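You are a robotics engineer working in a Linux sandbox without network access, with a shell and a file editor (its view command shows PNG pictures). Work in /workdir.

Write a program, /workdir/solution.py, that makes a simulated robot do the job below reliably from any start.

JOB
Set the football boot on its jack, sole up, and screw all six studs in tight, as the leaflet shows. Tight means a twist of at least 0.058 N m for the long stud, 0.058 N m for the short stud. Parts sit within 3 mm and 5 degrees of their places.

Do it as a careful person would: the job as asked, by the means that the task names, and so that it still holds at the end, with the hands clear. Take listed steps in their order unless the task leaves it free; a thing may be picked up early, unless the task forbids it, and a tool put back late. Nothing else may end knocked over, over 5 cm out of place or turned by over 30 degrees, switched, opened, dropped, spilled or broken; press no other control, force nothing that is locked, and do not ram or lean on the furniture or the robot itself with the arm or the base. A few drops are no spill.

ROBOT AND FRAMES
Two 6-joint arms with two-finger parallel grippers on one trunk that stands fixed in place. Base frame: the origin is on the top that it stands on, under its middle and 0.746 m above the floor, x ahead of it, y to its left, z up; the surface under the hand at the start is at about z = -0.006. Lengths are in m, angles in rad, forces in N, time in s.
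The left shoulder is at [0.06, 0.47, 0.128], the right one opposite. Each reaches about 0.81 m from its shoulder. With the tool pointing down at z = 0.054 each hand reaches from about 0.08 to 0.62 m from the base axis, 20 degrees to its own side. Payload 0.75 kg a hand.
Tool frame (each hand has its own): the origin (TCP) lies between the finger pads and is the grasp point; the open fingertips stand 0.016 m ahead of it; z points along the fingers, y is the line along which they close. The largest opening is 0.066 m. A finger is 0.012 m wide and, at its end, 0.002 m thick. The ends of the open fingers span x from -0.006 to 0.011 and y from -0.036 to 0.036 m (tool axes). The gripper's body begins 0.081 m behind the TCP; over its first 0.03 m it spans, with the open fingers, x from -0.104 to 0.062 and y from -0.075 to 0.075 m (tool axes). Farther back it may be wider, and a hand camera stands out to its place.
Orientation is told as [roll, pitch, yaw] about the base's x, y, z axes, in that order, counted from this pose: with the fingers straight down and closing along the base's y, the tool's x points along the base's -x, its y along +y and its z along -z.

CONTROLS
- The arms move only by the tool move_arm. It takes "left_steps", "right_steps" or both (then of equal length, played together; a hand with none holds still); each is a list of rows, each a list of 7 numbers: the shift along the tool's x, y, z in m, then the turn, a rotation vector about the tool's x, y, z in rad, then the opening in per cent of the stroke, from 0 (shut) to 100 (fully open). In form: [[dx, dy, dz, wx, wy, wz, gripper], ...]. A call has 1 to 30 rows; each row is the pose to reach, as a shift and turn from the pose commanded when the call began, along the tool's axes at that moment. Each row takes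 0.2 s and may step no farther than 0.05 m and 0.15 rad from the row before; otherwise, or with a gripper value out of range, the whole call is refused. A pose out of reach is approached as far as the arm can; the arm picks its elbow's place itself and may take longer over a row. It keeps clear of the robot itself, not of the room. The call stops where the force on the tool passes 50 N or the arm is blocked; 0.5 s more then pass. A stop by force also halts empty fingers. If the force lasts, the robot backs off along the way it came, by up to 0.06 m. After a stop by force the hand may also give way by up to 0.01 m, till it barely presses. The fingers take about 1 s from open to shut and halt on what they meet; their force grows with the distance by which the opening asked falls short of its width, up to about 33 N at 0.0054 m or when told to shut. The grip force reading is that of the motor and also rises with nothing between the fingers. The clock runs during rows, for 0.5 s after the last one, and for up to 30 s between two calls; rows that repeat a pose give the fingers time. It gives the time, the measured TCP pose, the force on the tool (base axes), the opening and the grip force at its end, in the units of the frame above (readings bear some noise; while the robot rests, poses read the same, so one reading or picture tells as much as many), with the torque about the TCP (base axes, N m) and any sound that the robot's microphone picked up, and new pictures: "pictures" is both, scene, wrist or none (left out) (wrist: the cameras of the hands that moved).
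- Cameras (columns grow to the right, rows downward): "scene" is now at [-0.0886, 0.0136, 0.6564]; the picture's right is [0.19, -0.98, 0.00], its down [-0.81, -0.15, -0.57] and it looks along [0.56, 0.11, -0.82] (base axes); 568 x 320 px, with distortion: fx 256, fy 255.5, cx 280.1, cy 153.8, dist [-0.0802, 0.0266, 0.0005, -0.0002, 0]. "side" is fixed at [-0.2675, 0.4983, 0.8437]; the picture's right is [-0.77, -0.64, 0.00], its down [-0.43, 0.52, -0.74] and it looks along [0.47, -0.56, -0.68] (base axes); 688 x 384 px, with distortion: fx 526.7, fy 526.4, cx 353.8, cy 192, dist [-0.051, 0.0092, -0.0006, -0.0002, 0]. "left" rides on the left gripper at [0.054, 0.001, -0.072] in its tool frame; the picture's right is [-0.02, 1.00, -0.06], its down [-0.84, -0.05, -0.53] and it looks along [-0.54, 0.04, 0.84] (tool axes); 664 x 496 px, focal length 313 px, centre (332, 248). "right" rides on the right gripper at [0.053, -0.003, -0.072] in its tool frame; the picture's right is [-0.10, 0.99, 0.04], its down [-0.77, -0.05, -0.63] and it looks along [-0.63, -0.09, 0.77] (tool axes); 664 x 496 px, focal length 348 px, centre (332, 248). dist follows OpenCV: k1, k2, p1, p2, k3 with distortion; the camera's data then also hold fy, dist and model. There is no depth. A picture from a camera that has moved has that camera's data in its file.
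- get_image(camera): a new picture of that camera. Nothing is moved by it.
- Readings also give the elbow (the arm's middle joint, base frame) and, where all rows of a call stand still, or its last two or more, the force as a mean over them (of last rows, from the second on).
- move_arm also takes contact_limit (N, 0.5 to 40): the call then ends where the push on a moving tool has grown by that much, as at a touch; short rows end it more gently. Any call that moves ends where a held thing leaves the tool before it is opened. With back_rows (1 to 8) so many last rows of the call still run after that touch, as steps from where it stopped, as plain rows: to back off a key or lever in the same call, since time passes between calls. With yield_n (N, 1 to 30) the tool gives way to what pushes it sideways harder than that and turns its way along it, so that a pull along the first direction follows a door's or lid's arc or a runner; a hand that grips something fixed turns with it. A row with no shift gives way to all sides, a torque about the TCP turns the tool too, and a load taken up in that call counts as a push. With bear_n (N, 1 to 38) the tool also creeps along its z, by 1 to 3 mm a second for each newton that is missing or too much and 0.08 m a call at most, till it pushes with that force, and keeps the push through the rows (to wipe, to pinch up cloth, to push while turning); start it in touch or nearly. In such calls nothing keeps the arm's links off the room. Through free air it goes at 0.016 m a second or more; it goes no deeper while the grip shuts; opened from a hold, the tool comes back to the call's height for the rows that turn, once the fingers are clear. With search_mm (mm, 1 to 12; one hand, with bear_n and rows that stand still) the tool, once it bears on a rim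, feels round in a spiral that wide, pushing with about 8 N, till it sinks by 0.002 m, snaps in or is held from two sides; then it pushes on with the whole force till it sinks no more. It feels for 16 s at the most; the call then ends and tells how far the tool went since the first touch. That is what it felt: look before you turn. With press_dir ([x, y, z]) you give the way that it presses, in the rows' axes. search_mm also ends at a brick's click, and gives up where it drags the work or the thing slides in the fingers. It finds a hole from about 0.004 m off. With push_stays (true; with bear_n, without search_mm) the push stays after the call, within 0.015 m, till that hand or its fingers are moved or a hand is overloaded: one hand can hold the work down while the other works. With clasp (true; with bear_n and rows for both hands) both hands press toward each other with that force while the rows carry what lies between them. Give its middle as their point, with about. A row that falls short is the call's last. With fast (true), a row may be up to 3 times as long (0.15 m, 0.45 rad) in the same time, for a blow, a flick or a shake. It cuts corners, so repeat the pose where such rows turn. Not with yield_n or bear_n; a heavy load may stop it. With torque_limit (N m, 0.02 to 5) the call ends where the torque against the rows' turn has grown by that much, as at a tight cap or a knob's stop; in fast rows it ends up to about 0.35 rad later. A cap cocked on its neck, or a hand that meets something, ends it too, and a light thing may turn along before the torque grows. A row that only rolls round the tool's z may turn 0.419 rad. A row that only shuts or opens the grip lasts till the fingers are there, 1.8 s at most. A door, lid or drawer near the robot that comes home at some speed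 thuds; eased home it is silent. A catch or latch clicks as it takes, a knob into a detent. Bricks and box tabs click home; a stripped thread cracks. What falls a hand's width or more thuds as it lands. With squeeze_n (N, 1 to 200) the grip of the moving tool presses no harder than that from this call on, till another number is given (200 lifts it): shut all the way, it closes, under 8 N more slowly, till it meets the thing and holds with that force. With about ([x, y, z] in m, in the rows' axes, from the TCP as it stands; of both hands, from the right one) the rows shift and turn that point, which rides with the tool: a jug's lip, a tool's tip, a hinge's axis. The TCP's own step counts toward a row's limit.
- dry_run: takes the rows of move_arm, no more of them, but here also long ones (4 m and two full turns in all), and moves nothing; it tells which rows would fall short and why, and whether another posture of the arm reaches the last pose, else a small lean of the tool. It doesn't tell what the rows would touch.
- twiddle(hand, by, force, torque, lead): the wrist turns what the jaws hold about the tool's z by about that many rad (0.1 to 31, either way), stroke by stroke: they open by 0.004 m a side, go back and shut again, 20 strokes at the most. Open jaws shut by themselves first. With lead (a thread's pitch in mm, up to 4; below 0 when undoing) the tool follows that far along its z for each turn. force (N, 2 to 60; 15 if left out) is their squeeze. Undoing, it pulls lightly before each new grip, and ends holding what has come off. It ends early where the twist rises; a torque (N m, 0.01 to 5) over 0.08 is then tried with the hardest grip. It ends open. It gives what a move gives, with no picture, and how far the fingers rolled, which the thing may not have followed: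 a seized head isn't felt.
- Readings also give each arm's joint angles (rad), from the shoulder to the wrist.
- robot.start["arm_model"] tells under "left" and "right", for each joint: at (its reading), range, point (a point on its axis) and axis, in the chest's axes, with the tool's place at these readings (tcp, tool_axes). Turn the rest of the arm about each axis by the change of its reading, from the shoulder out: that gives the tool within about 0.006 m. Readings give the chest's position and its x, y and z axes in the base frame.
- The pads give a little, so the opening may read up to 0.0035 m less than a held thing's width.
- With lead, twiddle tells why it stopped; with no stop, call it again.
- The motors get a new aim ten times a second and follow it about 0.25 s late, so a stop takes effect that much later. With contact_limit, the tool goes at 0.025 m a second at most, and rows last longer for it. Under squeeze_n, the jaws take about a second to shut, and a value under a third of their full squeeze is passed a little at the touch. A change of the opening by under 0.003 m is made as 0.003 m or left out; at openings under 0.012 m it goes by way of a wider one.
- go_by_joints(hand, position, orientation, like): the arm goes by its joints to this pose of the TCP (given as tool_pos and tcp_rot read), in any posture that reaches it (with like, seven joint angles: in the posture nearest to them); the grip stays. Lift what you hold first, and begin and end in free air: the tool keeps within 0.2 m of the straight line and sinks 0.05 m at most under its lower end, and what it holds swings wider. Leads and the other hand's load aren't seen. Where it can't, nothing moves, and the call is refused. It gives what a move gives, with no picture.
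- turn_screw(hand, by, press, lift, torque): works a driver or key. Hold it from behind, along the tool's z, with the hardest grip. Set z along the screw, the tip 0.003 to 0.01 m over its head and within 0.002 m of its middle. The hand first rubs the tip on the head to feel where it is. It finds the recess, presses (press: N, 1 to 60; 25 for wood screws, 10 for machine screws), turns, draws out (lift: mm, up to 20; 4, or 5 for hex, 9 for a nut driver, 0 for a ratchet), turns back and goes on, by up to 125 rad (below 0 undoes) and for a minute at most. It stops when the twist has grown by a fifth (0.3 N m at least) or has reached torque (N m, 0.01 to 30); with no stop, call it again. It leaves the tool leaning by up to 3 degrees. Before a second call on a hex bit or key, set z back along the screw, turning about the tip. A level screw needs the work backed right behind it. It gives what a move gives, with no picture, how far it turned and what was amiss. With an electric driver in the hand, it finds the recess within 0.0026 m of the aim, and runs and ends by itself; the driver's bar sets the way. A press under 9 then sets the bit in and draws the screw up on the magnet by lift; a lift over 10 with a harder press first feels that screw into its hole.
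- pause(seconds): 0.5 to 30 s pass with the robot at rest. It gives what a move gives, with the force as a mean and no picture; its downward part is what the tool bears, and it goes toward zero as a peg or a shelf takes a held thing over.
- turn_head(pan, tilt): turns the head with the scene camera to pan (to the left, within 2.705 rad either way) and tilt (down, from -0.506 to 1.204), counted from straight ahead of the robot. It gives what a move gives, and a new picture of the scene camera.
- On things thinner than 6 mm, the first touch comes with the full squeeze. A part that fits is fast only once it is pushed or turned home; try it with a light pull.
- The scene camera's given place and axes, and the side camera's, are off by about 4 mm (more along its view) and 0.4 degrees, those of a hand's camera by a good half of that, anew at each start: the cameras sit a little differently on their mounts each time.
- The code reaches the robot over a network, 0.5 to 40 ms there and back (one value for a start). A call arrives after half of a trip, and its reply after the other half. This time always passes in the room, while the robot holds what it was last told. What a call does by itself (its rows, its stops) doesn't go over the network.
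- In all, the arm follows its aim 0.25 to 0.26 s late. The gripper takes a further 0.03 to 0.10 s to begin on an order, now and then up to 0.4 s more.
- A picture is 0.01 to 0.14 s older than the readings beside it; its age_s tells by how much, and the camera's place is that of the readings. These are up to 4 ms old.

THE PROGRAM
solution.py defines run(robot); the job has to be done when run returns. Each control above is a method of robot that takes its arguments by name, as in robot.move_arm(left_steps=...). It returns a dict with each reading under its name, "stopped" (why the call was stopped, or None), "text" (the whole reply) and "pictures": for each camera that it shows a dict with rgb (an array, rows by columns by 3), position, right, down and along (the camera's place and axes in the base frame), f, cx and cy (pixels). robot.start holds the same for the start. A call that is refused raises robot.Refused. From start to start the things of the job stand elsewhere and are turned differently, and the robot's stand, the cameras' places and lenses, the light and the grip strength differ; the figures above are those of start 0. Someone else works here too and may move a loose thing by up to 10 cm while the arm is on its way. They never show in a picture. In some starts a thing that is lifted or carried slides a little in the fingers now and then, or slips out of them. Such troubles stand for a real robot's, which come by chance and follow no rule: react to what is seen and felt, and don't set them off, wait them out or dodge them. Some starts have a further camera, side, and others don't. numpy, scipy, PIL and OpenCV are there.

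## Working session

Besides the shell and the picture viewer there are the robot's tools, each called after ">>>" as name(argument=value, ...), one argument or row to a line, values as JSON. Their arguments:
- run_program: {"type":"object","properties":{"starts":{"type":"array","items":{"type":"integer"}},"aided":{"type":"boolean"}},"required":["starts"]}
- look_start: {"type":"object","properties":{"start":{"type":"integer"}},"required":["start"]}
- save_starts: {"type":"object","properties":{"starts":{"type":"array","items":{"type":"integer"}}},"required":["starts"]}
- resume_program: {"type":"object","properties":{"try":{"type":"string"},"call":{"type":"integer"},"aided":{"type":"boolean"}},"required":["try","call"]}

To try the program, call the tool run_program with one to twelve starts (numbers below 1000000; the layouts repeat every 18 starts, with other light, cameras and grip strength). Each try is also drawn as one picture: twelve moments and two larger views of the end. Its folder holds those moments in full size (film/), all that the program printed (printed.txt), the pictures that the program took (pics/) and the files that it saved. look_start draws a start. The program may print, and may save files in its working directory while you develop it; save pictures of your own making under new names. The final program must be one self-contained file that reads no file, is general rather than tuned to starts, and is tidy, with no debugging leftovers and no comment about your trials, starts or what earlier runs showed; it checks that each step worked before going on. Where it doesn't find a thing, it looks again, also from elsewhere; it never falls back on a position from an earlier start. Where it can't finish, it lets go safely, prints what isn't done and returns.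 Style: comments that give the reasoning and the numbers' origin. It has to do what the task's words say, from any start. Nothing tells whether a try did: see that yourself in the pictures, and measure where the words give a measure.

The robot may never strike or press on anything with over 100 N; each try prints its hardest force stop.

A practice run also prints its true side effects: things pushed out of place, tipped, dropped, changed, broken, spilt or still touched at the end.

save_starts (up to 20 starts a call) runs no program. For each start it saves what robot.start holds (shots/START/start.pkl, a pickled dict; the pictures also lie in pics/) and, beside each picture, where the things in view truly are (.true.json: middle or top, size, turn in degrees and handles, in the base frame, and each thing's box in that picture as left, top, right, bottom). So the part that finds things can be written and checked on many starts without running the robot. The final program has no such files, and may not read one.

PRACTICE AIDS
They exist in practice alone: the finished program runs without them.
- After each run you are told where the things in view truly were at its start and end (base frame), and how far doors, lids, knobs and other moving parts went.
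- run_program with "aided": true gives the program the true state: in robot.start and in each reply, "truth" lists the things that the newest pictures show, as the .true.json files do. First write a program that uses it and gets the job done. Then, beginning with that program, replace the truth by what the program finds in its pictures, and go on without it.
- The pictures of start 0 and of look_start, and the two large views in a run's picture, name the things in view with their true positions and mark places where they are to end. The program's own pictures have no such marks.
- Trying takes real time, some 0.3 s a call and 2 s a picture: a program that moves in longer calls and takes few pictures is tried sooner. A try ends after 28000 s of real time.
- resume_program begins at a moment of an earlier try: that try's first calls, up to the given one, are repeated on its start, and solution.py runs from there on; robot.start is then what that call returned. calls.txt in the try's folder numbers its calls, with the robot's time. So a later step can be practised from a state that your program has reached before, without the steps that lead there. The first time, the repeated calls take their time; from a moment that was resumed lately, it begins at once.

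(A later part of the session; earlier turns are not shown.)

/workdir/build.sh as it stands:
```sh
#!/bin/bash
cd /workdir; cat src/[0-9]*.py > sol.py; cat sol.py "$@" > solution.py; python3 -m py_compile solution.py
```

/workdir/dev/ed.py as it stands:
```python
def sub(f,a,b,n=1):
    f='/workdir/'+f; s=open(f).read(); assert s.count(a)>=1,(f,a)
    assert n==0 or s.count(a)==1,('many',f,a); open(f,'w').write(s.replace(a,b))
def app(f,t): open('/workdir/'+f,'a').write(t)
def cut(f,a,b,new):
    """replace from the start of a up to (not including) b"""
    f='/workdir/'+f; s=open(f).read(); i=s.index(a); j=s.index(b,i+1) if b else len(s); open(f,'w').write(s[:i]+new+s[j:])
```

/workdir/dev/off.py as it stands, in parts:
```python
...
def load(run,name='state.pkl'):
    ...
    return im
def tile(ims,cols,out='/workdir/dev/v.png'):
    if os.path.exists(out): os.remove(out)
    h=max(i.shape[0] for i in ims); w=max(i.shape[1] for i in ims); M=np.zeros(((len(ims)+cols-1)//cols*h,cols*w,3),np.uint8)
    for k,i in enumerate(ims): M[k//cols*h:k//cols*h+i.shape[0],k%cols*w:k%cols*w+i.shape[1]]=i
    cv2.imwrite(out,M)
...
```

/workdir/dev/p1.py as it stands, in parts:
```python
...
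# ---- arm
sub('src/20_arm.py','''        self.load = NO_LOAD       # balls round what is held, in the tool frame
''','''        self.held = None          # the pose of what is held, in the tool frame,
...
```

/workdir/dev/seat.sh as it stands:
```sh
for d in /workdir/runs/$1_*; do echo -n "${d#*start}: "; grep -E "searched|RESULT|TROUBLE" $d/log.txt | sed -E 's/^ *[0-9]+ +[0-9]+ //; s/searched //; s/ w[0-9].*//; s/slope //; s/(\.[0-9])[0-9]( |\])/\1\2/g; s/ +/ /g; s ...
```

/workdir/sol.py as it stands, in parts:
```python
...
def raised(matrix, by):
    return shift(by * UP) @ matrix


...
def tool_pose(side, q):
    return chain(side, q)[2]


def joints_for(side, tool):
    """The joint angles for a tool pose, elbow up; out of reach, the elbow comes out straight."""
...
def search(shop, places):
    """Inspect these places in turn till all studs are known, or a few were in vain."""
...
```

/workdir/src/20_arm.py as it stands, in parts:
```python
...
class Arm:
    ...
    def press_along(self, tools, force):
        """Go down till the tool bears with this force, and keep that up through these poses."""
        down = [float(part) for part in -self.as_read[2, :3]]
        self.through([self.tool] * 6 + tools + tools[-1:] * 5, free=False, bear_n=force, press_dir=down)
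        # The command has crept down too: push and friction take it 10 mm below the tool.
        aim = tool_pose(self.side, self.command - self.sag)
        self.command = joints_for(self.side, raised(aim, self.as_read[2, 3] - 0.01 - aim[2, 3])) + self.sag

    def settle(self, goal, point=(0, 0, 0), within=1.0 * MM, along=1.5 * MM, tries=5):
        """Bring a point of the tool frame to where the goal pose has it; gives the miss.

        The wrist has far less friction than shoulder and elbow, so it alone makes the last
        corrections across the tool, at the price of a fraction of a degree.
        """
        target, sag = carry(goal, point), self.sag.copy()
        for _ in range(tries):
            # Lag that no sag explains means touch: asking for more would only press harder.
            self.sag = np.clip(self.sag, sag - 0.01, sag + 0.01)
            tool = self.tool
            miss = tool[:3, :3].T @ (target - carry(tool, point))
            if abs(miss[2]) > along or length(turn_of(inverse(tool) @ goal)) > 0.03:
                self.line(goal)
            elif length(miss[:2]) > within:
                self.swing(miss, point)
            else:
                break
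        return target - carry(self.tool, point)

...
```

>>> run_program(
  starts=[73,79,80,83,85,86],
  aided=true,
)

```text
start 73: the program ran to its end; ended at 301 s after 123 calls; force stops 0; side effects: boot is still touched; picture: runs/037_start73/film.png
truly, at the start (base frame, m): football boot middle [0.365, 0.205, 0.028], turned 166.0 degrees; long stud middle [0.23, -0.144, -0.003], turned 159.0 degrees; long stud middle [0.444, 0.109, -0.003], turned 175.0 degrees; short stud middle [0.306, 0.017, 0.007], turned 74.0 degrees; short stud middle [0.21, -0.217, -0.003], turned 19.0 degrees; short stud middle [0.223, -0.004, -0.003], turned -59.0 degrees; short stud middle [0.475, 0.043, -0.003], turned 160.0 degrees; leaflet middle [0.605, 0.039, 0.123], turned -91.0 degrees
truly, at the end (base frame, m): football boot middle [0.33, 0.034, 0.082], turned -93.0 degrees; long stud middle [0.23, -0.144, -0.003], turned 159.0 degrees; long stud middle [0.444, 0.109, -0.003], turned 175.0 degrees; short stud middle [0.306, 0.017, 0.007], turned 74.0 degrees; short stud middle [0.21, -0.217, -0.003], turned 19.0 degrees; short stud middle [0.223, -0.004, -0.003], turned -59.0 degrees; short stud middle [0.475, 0.043, -0.003], turned 160.0 degrees; leaflet middle [0.605, 0.039, 0.123], turned -91.0 degrees

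start 79: the program ran to its end; ended at 295 s after 115 calls; force stops 0; side effects: boot is still touched; picture: runs/037_start79/film.png
truly, at the start (base frame, m): football boot middle [0.287, 0.248, 0.032], turned -110.0 degrees; long stud middle [0.265, -0.012, 0.001], turned -67.0 degrees; long stud middle [0.237, 0.04, 0.001], turned 105.0 degrees; short stud middle [0.224, -0.047, 0.001], turned -122.0 degrees; short stud middle [0.47, -0.179, 0.001], turned 62.0 degrees; short stud middle [0.286, 0.102, 0.01], turned 49.0 degrees; short stud middle [0.483, -0.114, 0.001], turned -61.0 degrees; leaflet middle [0.612, 0.174, 0.126], turned -80.0 degrees
truly, at the end (base frame, m): football boot middle [0.32, 0.05, 0.082], turned -84.0 degrees; long stud middle [0.265, -0.012, 0.001], turned -67.0 degrees; long stud middle [0.237, 0.04, 0.001], turned 105.0 degrees; short stud middle [0.224, -0.047, 0.001], turned -122.0 degrees; short stud middle [0.47, -0.179, 0.001], turned 62.0 degrees; short stud middle [0.286, 0.102, 0.01], turned 49.0 degrees; short stud middle [0.483, -0.114, 0.001], turned -61.0 degrees; leaflet middle [0.612, 0.174, 0.126], turned -80.0 degrees

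start 80: the program ran to its end; ended at 274 s after 110 calls; force stops 0; side effects: boot is still touched; picture: runs/037_start80/film.png
truly, at the start (base frame, m): football boot middle [0.276, 0.222, 0.037], turned -154.0 degrees; long stud middle [0.194, -0.173, 0.005], turned 167.0 degrees; long stud middle [0.287, -0.052, 0.015], turned -51.0 degrees; short stud middle [0.308, -0.163, 0.005], turned 40.0 degrees; short stud middle [0.368, -0.079, 0.005], turned 149.0 degrees; short stud middle [0.229, 0.08, 0.005], turned 148.0 degrees; short stud middle [0.291, -0.323, 0.005], turned 81.0 degrees; leaflet middle [0.532, -0.184, 0.131], turned -98.0 degrees
truly, at the end (base frame, m): football boot middle [0.29, -0.029, 0.096], turned -97.0 degrees; long stud middle [0.194, -0.173, 0.005], turned 167.0 degrees; long stud middle [0.287, -0.052, 0.015], turned -51.0 degrees; short stud middle [0.308, -0.163, 0.005], turned 40.0 degrees; short stud middle [0.368, -0.079, 0.005], turned 149.0 degrees; short stud middle [0.229, 0.08, 0.005], turned 148.0 degrees; short stud middle [0.291, -0.323, 0.005], turned 81.0 degrees; leaflet middle [0.532, -0.184, 0.131], turned -98.0 degrees

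start 83: the program ran to its end; ended at 258 s after 98 calls; force stops 0; side effects: boot is still touched; picture: runs/037_start83/film.png
truly, at the start (base frame, m): football boot middle [0.359, 0.169, 0.03], turned 176.0 degrees; long stud middle [0.336, -0.126, -0.001], turned 157.0 degrees; long stud middle [0.253, -0.013, 0.008], turned 175.0 degrees; short stud middle [0.357, -0.234, -0.001], turned 121.0 degrees; short stud middle [0.155, 0.024, -0.001], turned 52.0 degrees; short stud middle [0.247, -0.091, 0.008], turned -151.0 degrees; short stud middle [0.106, -0.209, -0.001], turned -177.0 degrees; leaflet middle [0.522, -0.101, 0.124], turned -100.0 degrees
truly, at the end (base frame, m): football boot middle [0.253, -0.025, 0.087], turned -98.0 degrees; long stud middle [0.336, -0.126, -0.001], turned 157.0 degrees; long stud middle [0.253, -0.013, 0.008], turned 175.0 degrees; short stud middle [0.357, -0.234, -0.001], turned 121.0 degrees; short stud middle [0.155, 0.024, -0.001], turned 52.0 degrees; short stud middle [0.247, -0.091, 0.008], turned -151.0 degrees; short stud middle [0.106, -0.209, -0.001], turned -177.0 degrees; leaflet middle [0.522, -0.101, 0.124], turned -100.0 degrees

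start 85: the program ran to its end; ended at 308 s after 116 calls; force stops 0; side effects: boot is still touched; picture: runs/037_start85/film.png
truly, at the start (base frame, m): football boot middle [0.363, 0.158, 0.034], turned -167.0 degrees; long stud middle [0.28, 0.068, 0.002], turned -93.0 degrees; long stud middle [0.175, 0.052, 0.002], turned -126.0 degrees; short stud middle [0.333, -0.101, 0.002], turned 142.0 degrees; short stud middle [0.117, -0.195, 0.002], turned -161.0 degrees; short stud middle [0.396, -0.045, 0.002], turned -58.0 degrees; short stud middle [0.388, 0.037, 0.002], turned -30.0 degrees; leaflet middle [0.537, -0.117, 0.128], turned -99.0 degrees
truly, at the end (base frame, m): football boot middle [0.26, -0.04, 0.092], turned -105.0 degrees; long stud middle [0.28, 0.068, 0.002], turned -93.0 degrees; long stud middle [0.175, 0.052, 0.002], turned -126.0 degrees; short stud middle [0.333, -0.101, 0.002], turned 142.0 degrees; short stud middle [0.117, -0.195, 0.002], turned -161.0 degrees; short stud middle [0.396, -0.045, 0.002], turned -58.0 degrees; short stud middle [0.388, 0.037, 0.002], turned -30.0 degrees; leaflet middle [0.537, -0.117, 0.128], turned -99.0 degrees

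start 86: the program ran to its end; ended at 264 s after 108 calls; force stops 0; side effects: boot is still touched; picture: runs/037_start86/film.png
truly, at the start (base frame, m): football boot middle [0.236, 0.244, 0.035], turned 175.0 degrees; long stud middle [0.315, -0.022, 0.003], turned 5.0 degrees; long stud middle [0.193, -0.117, 0.003], turned 5.0 degrees; short stud middle [0.254, -0.109, 0.003], turned -33.0 degrees; short stud middle [0.373, -0.169, 0.003], turned -127.0 degrees; short stud middle [0.168, -0.013, 0.003], turned 159.0 degrees; short stud middle [0.267, 0.1, 0.003], turned 39.0 degrees; leaflet middle [0.524, -0.055, 0.128], turned -95.0 degrees
truly, at the end (base frame, m): football boot middle [0.24, -0.012, 0.091], turned -97.0 degrees; long stud middle [0.315, -0.022, 0.003], turned 5.0 degrees; long stud middle [0.193, -0.117, 0.003], turned 5.0 degrees; short stud middle [0.254, -0.109, 0.003], turned -33.0 degrees; short stud middle [0.373, -0.169, 0.003], turned -127.0 degrees; short stud middle [0.168, -0.013, 0.003], turned 159.0 degrees; short stud middle [0.267, 0.1, 0.003], turned 39.0 degrees; leaflet middle [0.524, -0.055, 0.128], turned -95.0 degrees
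```

```bash
cd /workdir && dev/seat.sh 037; grep -h lifted runs/037_*/log.txt | awk 'NR%3==1' | cut -c1-140
```

```text
73: TROUBLE the left arm was stopped in row 13 (lef [ -1.1 0.1 -15.9] -0.001 =>0T | [ -1.7 0. -14.4] 0.014 =>6T | [-3.0 0.2 -0.0] 0.126 [ -1.2 -0.1 -16.0] 0.003 =>0T | [-2.3 0.3 -0.7] 0.099 [ -1.9 -0.2 -15.6] 0.006 =>2T | [-3.3 -0.0 -0.0] 0.138 [ -1.2 -0.0 -15.4] 0.007 =>-2T | 
79: [-9.0 5.2 4.1] 0.163 =>0F | [-13.8 7.1 5.0] 0.169 =>6F | [-0.5 2.3 0.9] 0.129 [ 0.0 1.5 -13.1] 0.021 =>0T | [-0.5 2.1 0.6] 0.098 [ 0.3 1.5 -13.8] 0.012 =>2T | [-0.8 1.7 0.5] 0.136 [ 1.0 1.5 -13.6] 0.013 =>-2T | 
80: [-1.7 -0.6 1.7 ] 0.135 [ 0.3 -0.9 -14.4] 0.009 =>0T | [-9.5 5.6 4.0] 0.131 =>6F | [ 0.2 -0.8 -13.8] 0.002 =>0T | [-1. 0.2 1.9] 0.073 [ 0.2 -0.9 -13.9] 0.009 =>2T | [ 0.4 -0.6 -13.5] 0.004 =>-2T | 
83: [ -0.8 1.5 -15.7] 0.002 =>0T | [-2.5 2.6 -0.7] 0.119 [ -0.3 2.4 -15.7] -0.002 =>6T | [ -0.3 1.6 -15.8] -0.001 =>0T | [ -0.6 2.7 -15.6] -0.001 =>2T | [ -0.9 1.4 -15.4] 0.003 =>-2T | 
85: [ -1.0 1.1 -15.8] -0.001 =>0T | [ -1.1 1.1 -15.9] 0.003 =>6T | [ -1.4 1.1 -16.2] 0.003 =>0T | [-2.2 1.4 -0.6] 0.094 [ -1.2 1.2 -15.8] -0.005 =>2T | [-2.2 1.2 -0.5] 0.114 [ -1.2 1.1 -15.8] -0.000 =>-2T | 
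86: [ -1.4 1.8 -17.4] 0.001 =>0T | [-2.7 3.1 -1.3] 0.128 [ -0.5 2.6 -17.2] -0.004 =>6T | [ -1.1 2.5 -17.3] 0.001 =>0T | [ -1.4 2.0 -17.4] 0.001 =>2T | [-2.2 2.9 -1.7] 0.120 [ -0.2 2.5 -16.8] -0.003 =>-2T | 
  80  180 lifted [  0.17   0.25 -11.61] w50.8 g32 F[ 3.3  5.6 -6. ] T[-0.02  0.01  0.14]  sag[ -5. -26.  -5.   2.   4.  -2.]
 113  308 lifted [  0.31  -4.82 -12.71] w50.4 g32 F[-0.5  1.  -8.9] T[ 0.11 -0.09 -0.02]  sag[ -2. -29. -61. -26.  58.  44.]
  83  215 lifted [  5.11  -2.09 -16.18] w50.4 g32 F[ 1.2  2.3 -9.4] T[ 0.13 -0.03  0.01]  sag[ -1. -38. -57. -12.  47.  35.]
 115  345 lifted [  1.91  -9.88 -12.59] w50.4 g33 F[ 5.8  8.1 -8.2] T[ 0.11 -0.12  0.03]  sag[  -1.  -24. -209.  -38.  189.   94.]
  88  238 lifted [-0.42 -1.77 -6.94] w53.0 g32 F[ 1.9  2.8 -8.3] T[0.17 0.01 0.05]  sag[  1. -25. -43.   4.  38.   4.]
  61  164 lifted [-0.15 -0.91 -9.53] w51.8 g32 F[ 0.6  0.8 -9.4] T[ 0.13 -0.06  0.08]  sag[ -6. -24.  -6.   9.   2.  -4.]
  90  290 lifted [-1.11 -3.58 -7.01] w51.1 g30 F[-0.7 -0.1 -9.6] T[ 0.18 -0.05  0.03]  sag[ -5. -21. -59.  -3.  48.  10.]
  82  224 lifted [ 3.6  -4.15 -5.29] w54.9 g32 F[  0.6   1.5 -11. ] T[ 0.12 -0.03  0.08]  sag[ -3. -19. -29.   7.  17.  -0.]
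 116  340 lifted [ 3.31 -6.74 -7.75] w54.3 g29 F[  2.2   0.9 -11.3] T[ 0.15 -0.08  0.05]  sag[  1. -22. -69.  -7.  57.  19.]
  85  240 lifted [ -0.54  -4.63 -10.72] w54.7 g31 F[  1.4   1.7 -10. ] T[ 0.15 -0.02  0.02]  sag[ -1. -23. -83.  -0.  71.   7.]
```

```bash
cd /workdir && cat > /tmp/p6.py <<'EOF'
import sys; sys.path.insert(0,'/workdir/dev')
from ed import *
cut('src/20_arm.py','        # The command has crept down too','    def settle(','''        # The command has crept down too, to some 17 mm below where it would carry the load.
        aim = tool_pose(self.side, self.command - self.sag)
        self.command = joints_for(self.side, raised(aim, self.as_read[2, 3] - 0.017 - aim[2, 3]))
        self.sag = np.zeros(6)

''')
EOF
python3 /tmp/p6.py; awk '$1>738 && $1<830' runs/035_start72/log.txt | grep -v "socket\|  so\|push" | cut -c1-175 | sed 's/ sag.*//'; grep -B4 "no hold" runs/034_start58/log.txt | cut -c1-170 | sed 's/ sag.*//'; grep -A5 "no hold" runs/034_start58/log.txt | grep standing | cut -c1-170
```

```text
 739 1046   step 0 14.3 0.43
 742 1049   readings 0.322 0.058 0.116 6.674
 749 1056 standing 72 0.392 0.399 [0.15 0.07 5.74] gap 0.268 -0.290 est y110 t0 | truth ('long ', [0.271, 0.052, 0.112], -48.0, 0)
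 749 1056 TIGHT long 5 6.674
 749 1056 checkpoint 749 next stud
 749 1056 plan right 4 slant 47.000
 752 1062 pick 74 right long 0.842 [ 0.3  -0.18  0.53] 0.868 est y-178 t89 | truth ('long ', [0.246, -0.271, 0.002], -180.0, 90)
 756 1065 gripped [ 0.56 -0.77 -0.17] 0.015
 760 1074 in hand 75 0.345 0.385 [-0.19  0.26  2.49] est y91 t1 | truth ('long ', [0.214, 0.037, 0.139], 180.0, 1)
 764 1080 down [-0.49  0.13  0.39] [ 0.07  0.27 -0.31] w15.0 g33 F[-0.9 -2.8  7. ] T[-0.32  0.06  0.07] 
 766 1084 in hand 76 0.416 0.414 [-0.01 -0.12 -0.18] est y73 t0 | truth ('long ', [0.237, 0.046, 0.118], 163.0, 0)
 766 1084 caught? [-0.13  0.24 -1.76] [-0.7  -0.21  1.62] [ 0.33 -0.01 -0.94] w15.0 g33 F[ -0.9 -14.9   2.7] T[-0.19 -0.01  0.17] 
 770 1091 in hand 77 0.413 0.411 [ 0.09 -0.   -0.53] est y73 t0 | truth ('long ', [0.235, 0.043, 0.118], 162.0, 1)
 770 1092 pulled 4 0.433 1.630 ([0.264, -0.016, 0.066], -76.0, 1)
 773 1096 checkpoint 773 started
 779 1105 standing 78 0.486 0.471 [-0.49 -0.23 11.73] gap 6.259 0.020 est y129 t0 | truth ('long ', [0.236, 0.045, 0.118], 158.0, 0)
 785 1109 regrip [-0.2   0.42  0.36] [ 0.02  1.07 -1.19] w14.7 g9 F[-0.7  2.8  0.6] T[ 0.14 -0.01  0.03] 
 792 1119 regrip [-1.46 -0.5  -0.8 ] [1.19 0.03 0.77] w14.5 g7 F[ 0.2 -0.5  0. ] T[0.08 0.04 0.  ] 
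 796 1127 regrip [-0.6  -0.41 -0.08] [0.89 0.14 0.07] w14.3 g8 F[-2.1  4.6 -0.8] T[ 0.09  0.04 -0.02] 
 800 1136 regrip [-0.68  0.97  0.68] [ 0.76 -1.46 -0.49] w14.5 g5 F[ 0.3 -0.4  0.1] T[0.   0.03 0.02] 
 807 1146 regrip [-0.29  0.03  1.95] [-0.43  0.74 -1.56] w17.3 g7 F[ 1.3 -1.5  1. ] T[-0.06 -0.17 -0.04] 
 809 1148 TROUBLE the fingers have no hold on the standing stud
 809 1148 checkpoint 809 started
 814 1152 standing 80 0.489 0.459 [-0.53 -0.17  8.66] gap 3.189 -0.034 est y145 t0 | truth ('long ', [0.237, 0.045, 0.115], 55.0, 0)
 823 1159 regrip [-0.12  0.2  -0.3 ] [-0.4   0.13  0.9 ] w14.3 g10 F[-1.2  0.7 -0.2] T[ 0.07 -0.09  0.02] 
 827 1167 regrip [ 0.76 -0.24 -0.7 ] [-0.69  0.53  0.72] w14.3 g10 F[ 0.1  0.3 -0.6] T[ 0.1   0.   -0.04] 
 373  640   step 0 14.0 0.11
 374  641   step 0 14.0 0.22
 375  642   step 1 14.0 0.19
 376  643   step 0 12.2 0.15
 379  646 TROUBLE the fingers have no hold on the standing stud
 379  646 TROUBLE the fingers have no hold on the standing stud
 384  651 standing 65 0.689 0.604 [ 0.35 -0.21  5.31] gap -0.284 -0.020 est y117 t0 | truth ('short', [0.255, 0.016, 0.114], 27.0, 0)
```

```bash
cd /workdir && ./build.sh dev/dbg.py; df -h /workdir | tail -1; du -sh runs
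```

```text
/dev/vda        252G   11G   71G  14% /
8.1G	runs
```

>>> run_program(
  starts=[87,88,89,90,91,92,93,94,95,96,99,101],
  aided=true,
)

```text
start 87: the program ran to its end; ended at 1399 s after 866 calls; force stops 0; side effects: none; picture: runs/038_start87/film.png
truly, at the start (base frame, m): football boot middle [0.155, 0.234, 0.038], turned -175.0 degrees; long stud middle [0.184, -0.168, 0.006], turned -51.0 degrees; long stud middle [0.414, -0.069, 0.006], turned 37.0 degrees; short stud middle [0.228, -0.29, 0.006], turned 100.0 degrees; short stud middle [0.269, 0.0, 0.016], turned -180.0 degrees; short stud middle [0.336, 0.09, 0.006], turned -157.0 degrees; short stud middle [0.221, -0.112, 0.006], turned 48.0 degrees; leaflet middle [0.532, 0.055, 0.131], turned -84.0 degrees
truly, at the end (base frame, m): football boot middle [0.247, 0.025, 0.069], turned -83.0 degrees; long stud middle [0.227, 0.086, 0.115], turned 84.0 degrees; long stud middle [0.261, 0.091, 0.115], turned 139.0 degrees; short stud middle [0.233, -0.038, 0.112], turned 107.0 degrees; short stud middle [0.274, -0.033, 0.112], turned 84.0 degrees; short stud middle [0.272, 0.012, 0.113], turned -65.0 degrees; short stud middle [0.231, 0.007, 0.113], turned -31.0 degrees
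Done: the boot sits on its jack and all six studs are tight.

start 88: the program ran to its end; ended at 1295 s after 819 calls; force stops 0; side effects: none; picture: runs/038_start88/film.png
truly, at the start (base frame, m): football boot middle [0.265, 0.266, 0.036], turned -132.0 degrees; long stud middle [0.223, 0.044, 0.005], turned -34.0 degrees; long stud middle [0.171, -0.087, 0.005], turned 53.0 degrees; short stud middle [0.434, -0.138, 0.005], turned -119.0 degrees; short stud middle [0.276, 0.085, 0.014], turned 164.0 degrees; short stud middle [0.421, 0.127, 0.005], turned -69.0 degrees; short stud middle [0.33, -0.224, 0.005], turned 38.0 degrees; leaflet middle [0.605, 0.098, 0.13], turned -87.0 degrees
truly, at the end (base frame, m): football boot middle [0.291, 0.079, 0.066], turned -87.0 degrees; long stud middle [0.308, 0.142, 0.111], turned -14.0 degrees; long stud middle [0.275, 0.14, 0.111], turned 21.0 degrees; short stud middle [0.312, 0.021, 0.108], turned -154.0 degrees; short stud middle [0.313, 0.065, 0.109], turned -4.0 degrees; short stud middle [0.274, 0.063, 0.108], turned 95.0 degrees; short stud middle [0.272, 0.019, 0.108], turned 128.0 degrees
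Done: the boot sits on its jack and all six studs are tight.

start 89: the program ran to its end; ended at 1424 s after 881 calls; force stops 0; side effects: none; picture: runs/038_start89/film.png
truly, at the start (base frame, m): football boot middle [0.173, 0.209, 0.033], turned -134.0 degrees; long stud middle [0.094, -0.102, 0.001], turned 89.0 degrees; long stud middle [0.127, -0.245, 0.001], turned -179.0 degrees; short stud middle [0.372, 0.034, 0.001], turned 112.0 degrees; short stud middle [0.091, -0.159, 0.001], turned -101.0 degrees; short stud middle [0.163, 0.009, 0.001], turned 109.0 degrees; short stud middle [0.161, -0.268, 0.001], turned -127.0 degrees
truly, at the end (base frame, m): football boot middle [0.242, 0.016, 0.064], turned -100.0 degrees; long stud middle [0.274, 0.075, 0.11], turned -15.0 degrees; long stud middle [0.241, 0.081, 0.11], turned 8.0 degrees; short stud middle [0.262, -0.004, 0.108], turned -160.0 degrees; short stud middle [0.251, -0.047, 0.107], turned 68.0 degrees; short stud middle [0.222, 0.003, 0.108], turned 133.0 degrees; short stud middle [0.211, -0.04, 0.107], turned -21.0 degrees
Done: the boot sits on its jack and all six studs are tight.

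start 90: the program ran to its end; ended at 980 s after 538 calls; force stops 0; side effects: none; picture: runs/038_start90/film.png
truly, at the start (base frame, m): football boot middle [0.278, 0.179, 0.034], turned -162.0 degrees; long stud middle [0.246, -0.271, 0.002], turned -180.0 degrees; long stud middle [0.353, -0.266, 0.002], turned 103.0 degrees; short stud middle [0.303, 0.022, 0.011], turned 146.0 degrees; short stud middle [0.208, -0.091, 0.002], turned 4.0 degrees; short stud middle [0.258, -0.305, 0.002], turned -148.0 degrees; short stud middle [0.328, -0.31, 0.002], turned -128.0 degrees; leaflet middle [0.494, -0.037, 0.127], turned -77.0 degrees
truly, at the end (base frame, m): football boot middle [0.287, 0.01, 0.033], turned -168.0 degrees; long stud middle [0.246, -0.271, 0.002], turned -180.0 degrees; long stud middle [0.353, -0.266, 0.002], turned 103.0 degrees; short stud middle [0.173, -0.083, 0.002], turned -151.0 degrees; short stud middle [0.238, -0.039, 0.069], turned -177.0 degrees; short stud middle [0.237, -0.049, 0.029], turned -4.0 degrees; short stud middle [0.281, -0.04, 0.022], turned 9.0 degrees
Not done, because the boot lies where the fingers cannot get round it: the boot is not on its jack, and 3 studs are not tight.

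start 91: the program ran to its end; ended at 1354 s after 875 calls; force stops 0; side effects: none; picture: runs/038_start91/film.png
truly, at the start (base frame, m): football boot middle [0.365, 0.205, 0.028], turned 166.0 degrees; long stud middle [0.23, -0.145, -0.003], turned 159.0 degrees; long stud middle [0.444, 0.109, -0.003], turned 175.0 degrees; short stud middle [0.306, 0.016, 0.007], turned 74.0 degrees; short stud middle [0.21, -0.217, -0.003], turned 19.0 degrees; short stud middle [0.223, -0.004, -0.003], turned -59.0 degrees; short stud middle [0.475, 0.043, -0.003], turned 160.0 degrees; leaflet middle [0.605, 0.038, 0.123], turned -91.0 degrees
truly, at the end (base frame, m): football boot middle [0.328, 0.041, 0.058], turned -91.0 degrees; long stud middle [0.316, 0.102, 0.102], turned -127.0 degrees; long stud middle [0.349, 0.101, 0.102], turned 50.0 degrees; short stud middle [0.31, 0.026, 0.099], turned 55.0 degrees; short stud middle [0.349, 0.026, 0.099], turned -161.0 degrees; short stud middle [0.345, -0.017, 0.099], turned -42.0 degrees; short stud middle [0.306, -0.016, 0.099], turned -163.0 degrees
Done: the boot sits on its jack and all six studs are tight.

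start 92: the program ran to its end; ended at 1304 s after 824 calls; force stops 0; side effects: none; picture: runs/038_start92/film.png
truly, at the start (base frame, m): football boot middle [0.244, 0.239, 0.035], turned 150.0 degrees; long stud middle [0.143, 0.042, 0.003], turned 59.0 degrees; long stud middle [0.261, -0.28, 0.003], turned 76.0 degrees; short stud middle [0.107, -0.066, 0.003], turned -162.0 degrees; short stud middle [0.322, -0.028, 0.003], turned 168.0 degrees; short stud middle [0.294, -0.166, 0.003], turned 3.0 degrees; short stud middle [0.144, -0.25, 0.003], turned 143.0 degrees; leaflet middle [0.486, -0.096, 0.128], turned -107.0 degrees
truly, at the end (base frame, m): football boot middle [0.246, 0.004, 0.065], turned -105.0 degrees; long stud middle [0.282, 0.059, 0.11], turned 125.0 degrees; long stud middle [0.249, 0.067, 0.11], turned -122.0 degrees; short stud middle [0.263, -0.017, 0.108], turned 110.0 degrees; short stud middle [0.21, -0.048, 0.107], turned -6.0 degrees; short stud middle [0.225, -0.007, 0.108], turned 10.0 degrees; short stud middle [0.249, -0.058, 0.107], turned -30.0 degrees
Done: the boot sits on its jack and all six studs are tight.

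start 93: the program ran to its end; ended at 1533 s after 936 calls; force stops 0; side effects: none; picture: runs/038_start93/film.png
truly, at the start (base frame, m): football boot middle [0.241, 0.068, 0.035], turned -172.0 degrees; long stud middle [0.208, -0.017, 0.004], turned 18.0 degrees; long stud middle [0.294, -0.23, 0.004], turned 125.0 degrees; short stud middle [0.348, -0.079, 0.004], turned -94.0 degrees; short stud middle [0.35, -0.211, 0.004], turned -153.0 degrees; short stud middle [0.343, -0.126, 0.004], turned -113.0 degrees; short stud middle [0.125, -0.242, 0.004], turned 139.0 degrees; leaflet middle [0.551, -0.174, 0.129], turned -99.0 degrees
truly, at the end (base frame, m): football boot middle [0.262, -0.094, 0.065], turned -106.0 degrees; long stud middle [0.299, -0.04, 0.11], turned 57.0 degrees; long stud middle [0.267, -0.031, 0.11], turned -111.0 degrees; short stud middle [0.264, -0.155, 0.107], turned 18.0 degrees; short stud middle [0.226, -0.145, 0.107], turned -124.0 degrees; short stud middle [0.279, -0.115, 0.107], turned 163.0 degrees; short stud middle [0.241, -0.104, 0.108], turned -101.0 degrees; leaflet middle [0.551, -0.174, 0.129], turned -99.0 degrees
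Done: the boot sits on its jack and all six studs are tight.

start 94: the program ran to its end; ended at 1331 s after 849 calls; force stops 0; side effects: none; picture: runs/038_start94/film.png
truly, at the start (base frame, m): football boot middle [0.157, 0.244, 0.038], turned -111.0 degrees; long stud middle [0.293, 0.054, 0.005], turned -162.0 degrees; long stud middle [0.34, -0.04, 0.004], turned -82.0 degrees; short stud middle [0.153, 0.032, 0.004], turned 70.0 degrees; short stud middle [0.384, -0.156, 0.004], turned -48.0 degrees; short stud middle [0.298, 0.141, 0.004], turned -5.0 degrees; short stud middle [0.253, -0.081, 0.004], turned -77.0 degrees; leaflet middle [0.503, 0.044, 0.129], turned -76.0 degrees
truly, at the end (base frame, m): football boot middle [0.227, 0.027, 0.069], turned -83.0 degrees; long stud middle [0.206, 0.09, 0.117], turned -125.0 degrees; long stud middle [0.241, 0.095, 0.117], turned -59.0 degrees; short stud middle [0.252, 0.014, 0.114], turned -62.0 degrees; short stud middle [0.213, -0.037, 0.114], turned 30.0 degrees; short stud middle [0.211, 0.009, 0.114], turned -87.0 degrees; short stud middle [0.254, -0.032, 0.114], turned -90.0 degrees
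Done: the boot sits on its jack and all six studs are tight.

start 95: the program ran to its end; ended at 1382 s after 872 calls; force stops 0; side effects: none; picture: runs/038_start95/film.png
truly, at the start (base frame, m): football boot middle [0.266, 0.287, 0.04], turned -173.0 degrees; long stud middle [0.381, 0.026, 0.007], turned 169.0 degrees; long stud middle [0.19, 0.123, 0.017], turned 16.0 degrees; short stud middle [0.126, -0.032, 0.007], turned 146.0 degrees; short stud middle [0.265, 0.103, 0.017], turned 157.0 degrees; short stud middle [0.16, -0.157, 0.007], turned -97.0 degrees; short stud middle [0.208, 0.093, 0.017], turned -9.0 degrees; leaflet middle [0.537, 0.082, 0.132], turned -80.0 degrees
truly, at the end (base frame, m): football boot middle [0.221, 0.074, 0.072], turned -83.0 degrees; long stud middle [0.2, 0.137, 0.119], turned -119.0 degrees; long stud middle [0.235, 0.142, 0.119], turned 109.0 degrees; short stud middle [0.207, 0.01, 0.116], turned 2.0 degrees; short stud middle [0.248, 0.015, 0.117], turned -109.0 degrees; short stud middle [0.205, 0.056, 0.117], turned -63.0 degrees; short stud middle [0.246, 0.061, 0.117], turned 108.0 degrees
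Done: the boot sits on its jack and all six studs are tight.

start 96: the program ran to its end; ended at 1415 s after 876 calls; force stops 0; side effects: none; picture: runs/038_start96/film.png
truly, at the start (base frame, m): football boot middle [0.233, 0.288, 0.029], turned -157.0 degrees; long stud middle [0.306, -0.076, -0.002], turned -85.0 degrees; long stud middle [0.189, 0.12, -0.002], turned 96.0 degrees; short stud middle [0.417, -0.075, -0.002], turned 46.0 degrees; short stud middle [0.151, -0.025, -0.002], turned 93.0 degrees; short stud middle [0.319, 0.137, -0.002], turned 61.0 degrees; short stud middle [0.291, 0.024, 0.007], turned 60.0 degrees; leaflet middle [0.576, -0.009, 0.124], turned -94.0 degrees
truly, at the end (base frame, m): football boot middle [0.274, 0.044, 0.058], turned -97.0 degrees; long stud middle [0.269, 0.106, 0.102], turned 5.0 degrees; long stud middle [0.301, 0.102, 0.102], turned 158.0 degrees; short stud middle [0.247, -0.01, 0.1], turned 102.0 degrees; short stud middle [0.285, -0.015, 0.1], turned 36.0 degrees; short stud middle [0.255, 0.032, 0.1], turned -178.0 degrees; short stud middle [0.293, 0.027, 0.1], turned 170.0 degrees
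Done: the boot sits on its jack and all six studs are tight.

start 99: the program ran to its end; ended at 1438 s after 906 calls; force stops 0; side effects: none; picture: runs/038_start99/film.png
truly, at the start (base frame, m): football boot middle [0.226, 0.215, 0.039], turned -118.0 degrees; long stud middle [0.277, -0.036, 0.016], turned 35.0 degrees; long stud middle [0.282, -0.301, 0.006], turned 55.0 degrees; short stud middle [0.344, -0.071, 0.016], turned 7.0 degrees; short stud middle [0.315, -0.12, 0.006], turned -107.0 degrees; short stud middle [0.247, 0.047, 0.016], turned 64.0 degrees; short stud middle [0.234, -0.223, 0.006], turned 134.0 degrees; leaflet middle [0.524, 0.059, 0.132], turned -60.0 degrees
truly, at the end (base frame, m): football boot middle [0.274, -0.023, 0.069], turned -78.0 degrees; long stud middle [0.281, 0.043, 0.115], turned -28.0 degrees; long stud middle [0.248, 0.036, 0.115], turned -14.0 degrees; short stud middle [0.299, -0.034, 0.113], turned -48.0 degrees; short stud middle [0.259, -0.042, 0.113], turned -35.0 degrees; short stud middle [0.305, -0.078, 0.113], turned 108.0 degrees; short stud middle [0.265, -0.086, 0.113], turned 121.0 degrees
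Done: the boot sits on its jack and all six studs are tight.

start 101: the program ran to its end; ended at 1289 s after 833 calls; force stops 0; side effects: none; picture: runs/038_start101/film.png
truly, at the start (base frame, m): football boot middle [0.359, 0.169, 0.03], turned 176.0 degrees; long stud middle [0.336, -0.126, -0.001], turned 157.0 degrees; long stud middle [0.253, -0.013, 0.008], turned 175.0 degrees; short stud middle [0.357, -0.234, -0.001], turned 121.0 degrees; short stud middle [0.155, 0.024, -0.001], turned 52.0 degrees; short stud middle [0.247, -0.091, 0.008], turned -151.0 degrees; short stud middle [0.106, -0.209, -0.001], turned -177.0 degrees; leaflet middle [0.522, -0.101, 0.124], turned -100.0 degrees
truly, at the end (base frame, m): football boot middle [0.254, -0.022, 0.06], turned -99.0 degrees; long stud middle [0.284, 0.036, 0.105], turned -52.0 degrees; long stud middle [0.252, 0.041, 0.105], turned -72.0 degrees; short stud middle [0.273, -0.04, 0.102], turned -76.0 degrees; short stud middle [0.224, -0.076, 0.102], turned -72.0 degrees; short stud middle [0.234, -0.034, 0.102], turned -39.0 degrees; short stud middle [0.263, -0.082, 0.102], turned -79.0 degrees
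Done: the boot sits on its jack and all six studs are tight.
```

```bash
cd /workdir && cat > dev/tr.sh <<'EOF'
grep -E "TROUBLE|Traceback|Error" /workdir/runs/$1_*/log.txt | sed 's/.*_start//; s/.log.txt//' | cut -c1-120
grep -h "pulled" /workdir/runs/$1_*/log.txt | awk '$5>2.5||$6>4{printf "%s:%.1f/%.1f ", $4,$5,$6}'; echo
grep -c searched /workdir/runs/$1_*/log.txt | sed 's/.*_start//; s/.log.txt//' | tr '\n' ' '
EOF
chmod +x dev/tr.sh; dev/tr.sh 038
```

```text
87: 191  378 TROUBLE the fingers did not close on the short stud
89: 574  806 TROUBLE the sole is not to be seen where it should be
90: 347  550 TROUBLE a short stud no longer lies as it was seen
90: 505  739 TROUBLE the sole is not to be seen where it should be
90: 523  773 TROUBLE the boot lies where the fingers cannot get round it
90: 525  777 TROUBLE the boot lies where the fingers cannot get round it
90: 527  781 TROUBLE the boot lies where the fingers cannot get round it
90: 529  785 TROUBLE the boot lies where the fingers cannot get round it
90: 533  793 TROUBLE the boot lies where the fingers cannot get round it
90: 535  797 TROUBLE the boot lies where the fingers cannot get round it
90: 537  801 TROUBLE the boot lies where the fingers cannot get round it
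93: 293  503 TROUBLE a short stud no longer lies as it was seen
93: 305  514 TROUBLE the fingers did not close on the short stud
94: 101  210 TROUBLE the left arm was stopped in row 8 (left hand): the held thing left the tool; the commanded pose is 
94: 191  388 TROUBLE the sole is not to be seen where it should be
99: 128  266 TROUBLE the fingers did not close on the boot's waist
2:1.5/4.9 2:0.8/4.1 1:4.4/6.1 4:2.1/4.2 2:3.6/5.8 1:1.6/5.1 4:1.0/4.3 0:0.5/4.0 2:0.7/5.1 1:4.6/6.6 4:7.5/7.3 1:10.5/5.7 2:5.8/6.0 2:5.7/5.6 2:5.9/6.4 0:0.8/4.8 1:0.7/4.3 4:0.7/4.1 5:3.1/2.9 
101:1 87:1 88:1 89:1 90:2 91:1 92:1 93:1 94:2 95:1 96:1 99:1 
```

```bash
cd /workdir; grep "pulled" runs/038_*/log.txt | awk '$6>2.5&&$7>4' | sed 's/.*_start//; s/.log.txt//' | cut -c1-120;  awk '$1>478 && $1<508' runs/038_start90/log.txt | cut -c1-175 | sed 's/ sag.*//'; echo; awk '$1>555 && $1<582' runs/038_start89/log.txt | cut -c1-175 | sed 's/ sag.*//'; echo;  awk '$1>178 && $1<200' runs/038_start94/log.txt | cut -c1-175 | sed 's/ sag.*//'
```

```text
89: 431  649 pulled 1 4.416 6.085 ([0.242, 0.015, 0.064], -100.0, 0)
90: 502  734 pulled 2 3.559 5.752 ([0.265, -0.018, 0.069], -76.0, 4)
93: 585  842 pulled 1 4.567 6.587 ([0.263, -0.094, 0.065], -104.0, 0)
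93: 725  995 pulled 4 7.520 7.278 ([0.262, -0.094, 0.065], -105.0, 0)
94: 177  373 pulled 1 10.511 5.695 ([0.229, 0.027, 0.069], -81.0, 0)
94: 436  627 pulled 2 5.814 5.954 ([0.228, 0.027, 0.069], -83.0, 0)
94: 450  644 pulled 2 5.675 5.574 ([0.227, 0.026, 0.069], -82.0, 0)
94: 466  662 pulled 2 5.889 6.360 ([0.227, 0.026, 0.069], -82.0, 0)
 482  706 inspect 71 short 1.366 [ 44.76 120.23  -1.05] est y125 t89 | truth ('short', [0.051, 0.119, 0.002], 125.0, 90) 0.392
 482  706 plan left 2 slant 55.000
 485  710 pick 72 left short 1.627 [-0.41  0.21 -0.56] 1.492 est y125 t89 | truth ('short', [0.051, 0.119, 0.002], 125.0, 90)
 488  712 gripped [ 0.42  0.14 -0.1 ] 0.016
 492  720 in hand 73 0.438 0.436 [-0.36  0.06  0.46] est y128 t1 | truth ('short', [0.221, -0.022, 0.136], 156.0, 1)
 492  720   so 0.438 0.437 [-0.38  0.05 -0.05] [-0.    0.    1.07]
 492  720 socket 73 0.578 [ 0.99  1.42 -1.56]
 496  725 down [-0.01  0.45 -0.11] [-0.21 -1.18  1.31] w15.6 g32 F[-1.8  0.3  7.6] T[ 0.31 -0.12  0.12] 
 498  728 in hand 74 0.459 0.458 [0.13 0.27 0.32] est y102 t0 | truth ('short', [0.249, -0.035, 0.116], 132.0, 1)
 498  728   so 0.459 0.452 [ 0.14  0.27 -0.02] [ 0.   -0.   -0.07]
 498  728 socket 74 0.705 [-0.19 -1.76  0.26]
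 498  729 caught? [0.2  0.09 1.59] [ 0.48 -0.64 -1.39] [ 0.26 -0.28 -0.92] w15.6 g32 F[ 0.1 -9.1 -0.8] T[-0.05  0.08  0.15] 
 499  730    push 5.000 1.341 [ 1.41 -0.63 -0.88] w15.6 g32 F[-4.4 15.4  4.2] T[ 0.09  0.14 -0.04] 
 500  732    push 7.000 3.473 [ 3.5  -0.94 -1.88] w15.6 g32 F[-4.4 17.6  5.7] T[ 0.22 -0.03  0.  ] 
 501  733    push 9.000 5.752 [ 5.77 -1.84 -2.76] w15.6 g32 F[-6.7 15.6  5.6] T[ 0.23 -0.17  0.28] 
 502  734 in hand 75 0.382 0.381 [-0.31  0.28 -1.12] est y99 t1 | truth ('short', [0.251, -0.04, 0.119], 129.0, 4)
 502  734   so 0.418 0.418 [-0.35  0.35 -0.03] [ 0.04 -0.06 -0.07]
 502  734 socket 75 0.521 [ 3.25 -2.07  0.82]
 502  734 pulled 2 3.559 5.752 ([0.265, -0.018, 0.069], -76.0, 4)
 505  739 in hand 76 0.448 0.447 [-0.17 -0.24 -0.58] est y115 t0 | truth ('short', [0.226, -0.02, 0.138], 144.0, 1)
 505  739   so 0.448 0.462 [-0.18 -0.21 -0.05] [ 0.   -0.    0.01]
 505  739 socket 76 0.170 [ 9.07 -0.09 -0.27]
 505  739 TROUBLE the sole is not to be seen where it should be

 558  786 in hand 78 0.472 0.478 [0.17 0.31 0.4 ] est y128 t2 | truth ('short', [0.19, -0.059, 0.134], -141.0, 2)
 558  786   so 0.472 0.485 [ 0.15  0.31 -0.02] [ 0. -0. -0.]
 558  786 socket 78 0.584 [ 1.87  1.04 -1.13]
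 566  795 down [ 1.53 -1.99 -1.73] [-1.41  2.55 -3.01] w15.4 g33 F[-0.1  1.7  3.5] T[-0.12  0.02 -0.02] 
 568  798 in hand 79 0.419 0.501 [-0.64 -2.24 -3.26] est y114 t0 | truth ('short', [0.211, -0.04, 0.114], -155.0, 0)
 568  798   so 0.454 0.454 [-0.6  -2.97 -0.14] [-0.08  0.    0.02]
 568  798 socket 79 0.522 [0.68 0.15 0.31]
 568  798 caught? [-1.2  -0.27 -3.2 ] [-2.84 -1.14  1.54] [ 0.6   0.31 -0.74] w15.4 g33 F[  0.5 -10.6   2.8] T[0.09 0.03 0.1 ] 
 569  801    push 5.000 2.037 [ 2.09 -0.17  0.13] w15.4 g33 F[ 1.9 16.3 -8.8] T[-0.05 -0.09 -0.09] 
 570  802    push 7.000 3.556 [ 3.63 -0.02  0.15] w15.4 g33 F[ 4.8 15.6 -9. ] T[-0.08  0.22  0.21] 
 571  803    push 9.000 4.958 [5.06 0.32 0.17] w15.4 g33 F[ 2.6 16.  -8.3] T[-0.04  0.12  0.08] 
 572  804 in hand 80 0.452 0.476 [ 0.38  0.38 -2.5 ] est y115 t4 | truth ('short', [0.211, -0.045, 0.114], -153.0, 3)
 572  804   so 0.452 0.458 [ 0.5   0.24 -0.11] [-0.  0. -0.]
 572  804 socket 80 0.224 [-4.07 -5.28  0.34]
 574  806 TROUBLE the sole is not to be seen where it should be
 578  813 seated 81 0.750 [-0.24  1.62 -0.48] [ 0.    0.   -0.02]
 578  813 checkpoint 578 started

 180  377 in hand 44 0.429 0.432 [ 0.47 -0.02  0.6 ] est y88 t0 | truth ('short', [0.229, -0.034, 0.137], 178.0, 0)
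 180  377   so 0.429 0.425 [ 0.48 -0.02 -0.01] [ 0.   -0.   -0.01]
 180  377 socket 44 0.613 [-0.06  5.61  3.29]
 187  384 down [ 0.58 -0.37 -0.8 ] [ 0.53 -0.16  0.43] w15.8 g33 F[-0.6 -1.6  6.6] T[-0.21  0.33  0.05] 
 189  387 in hand 45 0.463 0.464 [-0.34  0.27  0.09] est y75 t0 | truth ('short', [0.26, -0.03, 0.119], 165.0, 0)
 189  387   so 0.463 0.460 [-0.33  0.26  0.  ] [-0.    0.    0.03]
 189  387 socket 45 0.000 [0. 0. 0.]
 191  388 TROUBLE the sole is not to be seen where it should be
 195  394 seated 46 0.710 [ 0.02 -0.05  0.61] [ 0.    0.   -0.02]
 195  394 checkpoint 195 started
```

```bash
cd /workdir && cat > dev/t60.py <<'EOF'
import re,glob,sys,numpy as np
np.set_printoptions(precision=1,suppress=True,linewidth=200)
rows=[]
for f in sorted(sum((glob.glob('/workdir/runs/%s_*/log.txt'%r) for r in sys.argv[1:]),[])):
    P=[]
    for l in open(f):
        num=lambda s:np.array(s.split(),float)
        if 'caught?' in l: P=[]; m=num(re.search(r'\[(.*?)\]',l)[1]); F0=num(re.search(r'F\[(.*?)\]',l)[1])
        if ' plan ' in l: side=l.split()[3][0]
        if ' push ' in l: P.append((float(l.split()[4]),num(re.search(r'F\[(.*?)\]',l)[1])))
        if ' pulled ' in l:
            w=l.split(); t=re.search(r'\], (\S+), (\d+)\)',l); yaw=np.radians(float(t[1])); way=np.array([np.cos(yaw),np.sin(yaw),0])
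            rows.append((f.split('/')[3][1:].replace('_start',':'),w[0],side,w[3],float(w[4]),np.array([p for p,_ in P]),np.array([-F@way for _,F in P]),-F0@way,int(t[2]),np.hypot(*m[:2])))
for r in sorted(rows,key=lambda r:r[5][0])[-22:]: print(*r[:4],'parted %.1f'%r[4],r[5],'F',r[6],'tilt',r[8],'miss %.1f'%r[9])
print('others with parted>3'); 
for r in sorted(rows,key=lambda r:r[5][0])[:-22]:
    if r[4]>3: print(*r[:4],'parted %.1f'%r[4],r[5],'F',r[6],'tilt',r[8],'miss %.1f'%r[9])
C=[r for r in rows if r[4]<3]; print(len(rows),len(C))
for k in range(3): print('F',np.percentile([r[6][k] for r in C if len(r[6])>k],[0,2,10,50,90]),'p',np.percentile([r[5][k] for r in C if len(r[6])>k],[10,50,90,98,100]))
print('tilt',np.bincount([r[8] for r in C]),'miss',np.percentile([r[9] for r in C],[50,75,90,95,100]))
EOF
python3 dev/t60.py 035 038
```

```text
38:92 498 r 1 parted 0.6 [2.  2.5 2.6] F [17.3 20.5 24.3] tilt 2 miss 0.5
35:78 437 r 0 parted 1.0 [2.  2.3 2.8] F [15.6 18.6 21.2] tilt 2 miss 0.2
35:73 860 r 4 parted 0.6 [2.1 2.7 3.6] F [16.9 16.9 16.4] tilt 1 miss 0.5
38:92 277 r 2 parted 0.7 [2.1 3.7 5.1] F [13.7 13.5 15.1] tilt 3 miss 0.2
38:96 471 r 0 parted 0.8 [2.2 3.6 4.8] F [16.1 14.9 14.7] tilt 3 miss 0.0
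35:75 504 r 1 parted 0.4 [2.2 2.3 3.4] F [12.4 13.7 14.9] tilt 2 miss 0.3
38:101 203 r 3 parted 0.5 [2.2 2.5 3.9] F [17.2 18.5 14. ] tilt 2 miss 0.5
35:71 415 r 1 parted 0.3 [2.2 2.4 2.7] F [13.1 13.3 19. ] tilt 1 miss 0.2
35:70 406 r 1 parted 0.7 [2.3 2.9 5.4] F [16.4 18.9 14.6] tilt 4 miss 1.1
38:99 817 r 4 parted 1.0 [2.4 3.2 3.8] F [12.1  7.9 14. ] tilt 2 miss 1.1
38:96 573 r 1 parted 0.7 [2.5 3.2 4.3] F [16.9 16.9 18.4] tilt 3 miss 0.7
35:71 538 r 0 parted 6.0 [2.8 5.5 7.3] F [8.2 1.8 2. ] tilt 0 miss 0.1
38:89 431 r 1 parted 4.4 [2.8 6.1] F [9.6 5.8] tilt 0 miss 2.5
38:93 725 r 4 parted 7.5 [3.2 5.1 7.3] F [12.5 12.3 12.3] tilt 0 miss 4.6
38:91 679 r 4 parted 1.0 [3.2 3.7 4.3] F [17.  18.4 22. ] tilt 1 miss 0.8
35:71 553 r 0 parted 7.6 [3.4 5.2 7.1] F [8.5 7.6 7.3] tilt 0 miss 4.0
35:79 708 l 4 parted 7.5 [3.9 5.1 7.4] F [6.5 5.5 6.6] tilt 0 miss 3.4
38:94 450 l 2 parted 5.7 [4.  5.6] F [8.7 9. ] tilt 0 miss 1.5
38:94 466 l 2 parted 5.9 [4.1 6.4] F [8.7 8.2] tilt 0 miss 1.9
38:94 436 l 2 parted 5.8 [5. 6.] F [7.6 7.4] tilt 0 miss 2.2
35:74 748 l 4 parted 6.5 [5.3 7. ] F [4.1 6.4] tilt 0 miss 3.8
38:93 585 r 1 parted 4.6 [5.5 6.6] F [5.7 0.8] tilt 0 miss 0.9
others with parted>3
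35:62 181 r 1 parted 4.3 [1.2 2.  2.4] F [15.5 19.  15.6] tilt 1 miss 1.9
38:90 502 l 2 parted 3.6 [1.3 3.5 5.8] F [16.  18.1 16.8] tilt 4 miss 0.2
38:99 700 r 5 parted 3.1 [1.5 1.9 2.9] F [15.7 17.7 10.6] tilt 1 miss 1.3
38:94 177 r 1 parted 10.5 [1.5 3.1 5.7] F [12.2 11.6 11.7] tilt 0 miss 2.3
145 131
F [ 6.2  8.9 10.8 15.  17.9] p [0.3 1.1 2.  2.4 3.2]
F [ 7.9  9.8 12.6 16.3 19.8] p [0.7 1.7 2.9 3.5 3.7]
F [-0.  10.5 12.2 17.7 21.7] p [0.9 2.3 4.  5.  5.4]
tilt [ 3 59 54 13  2] miss [0.5 0.9 1.2 1.4 4.4]
```

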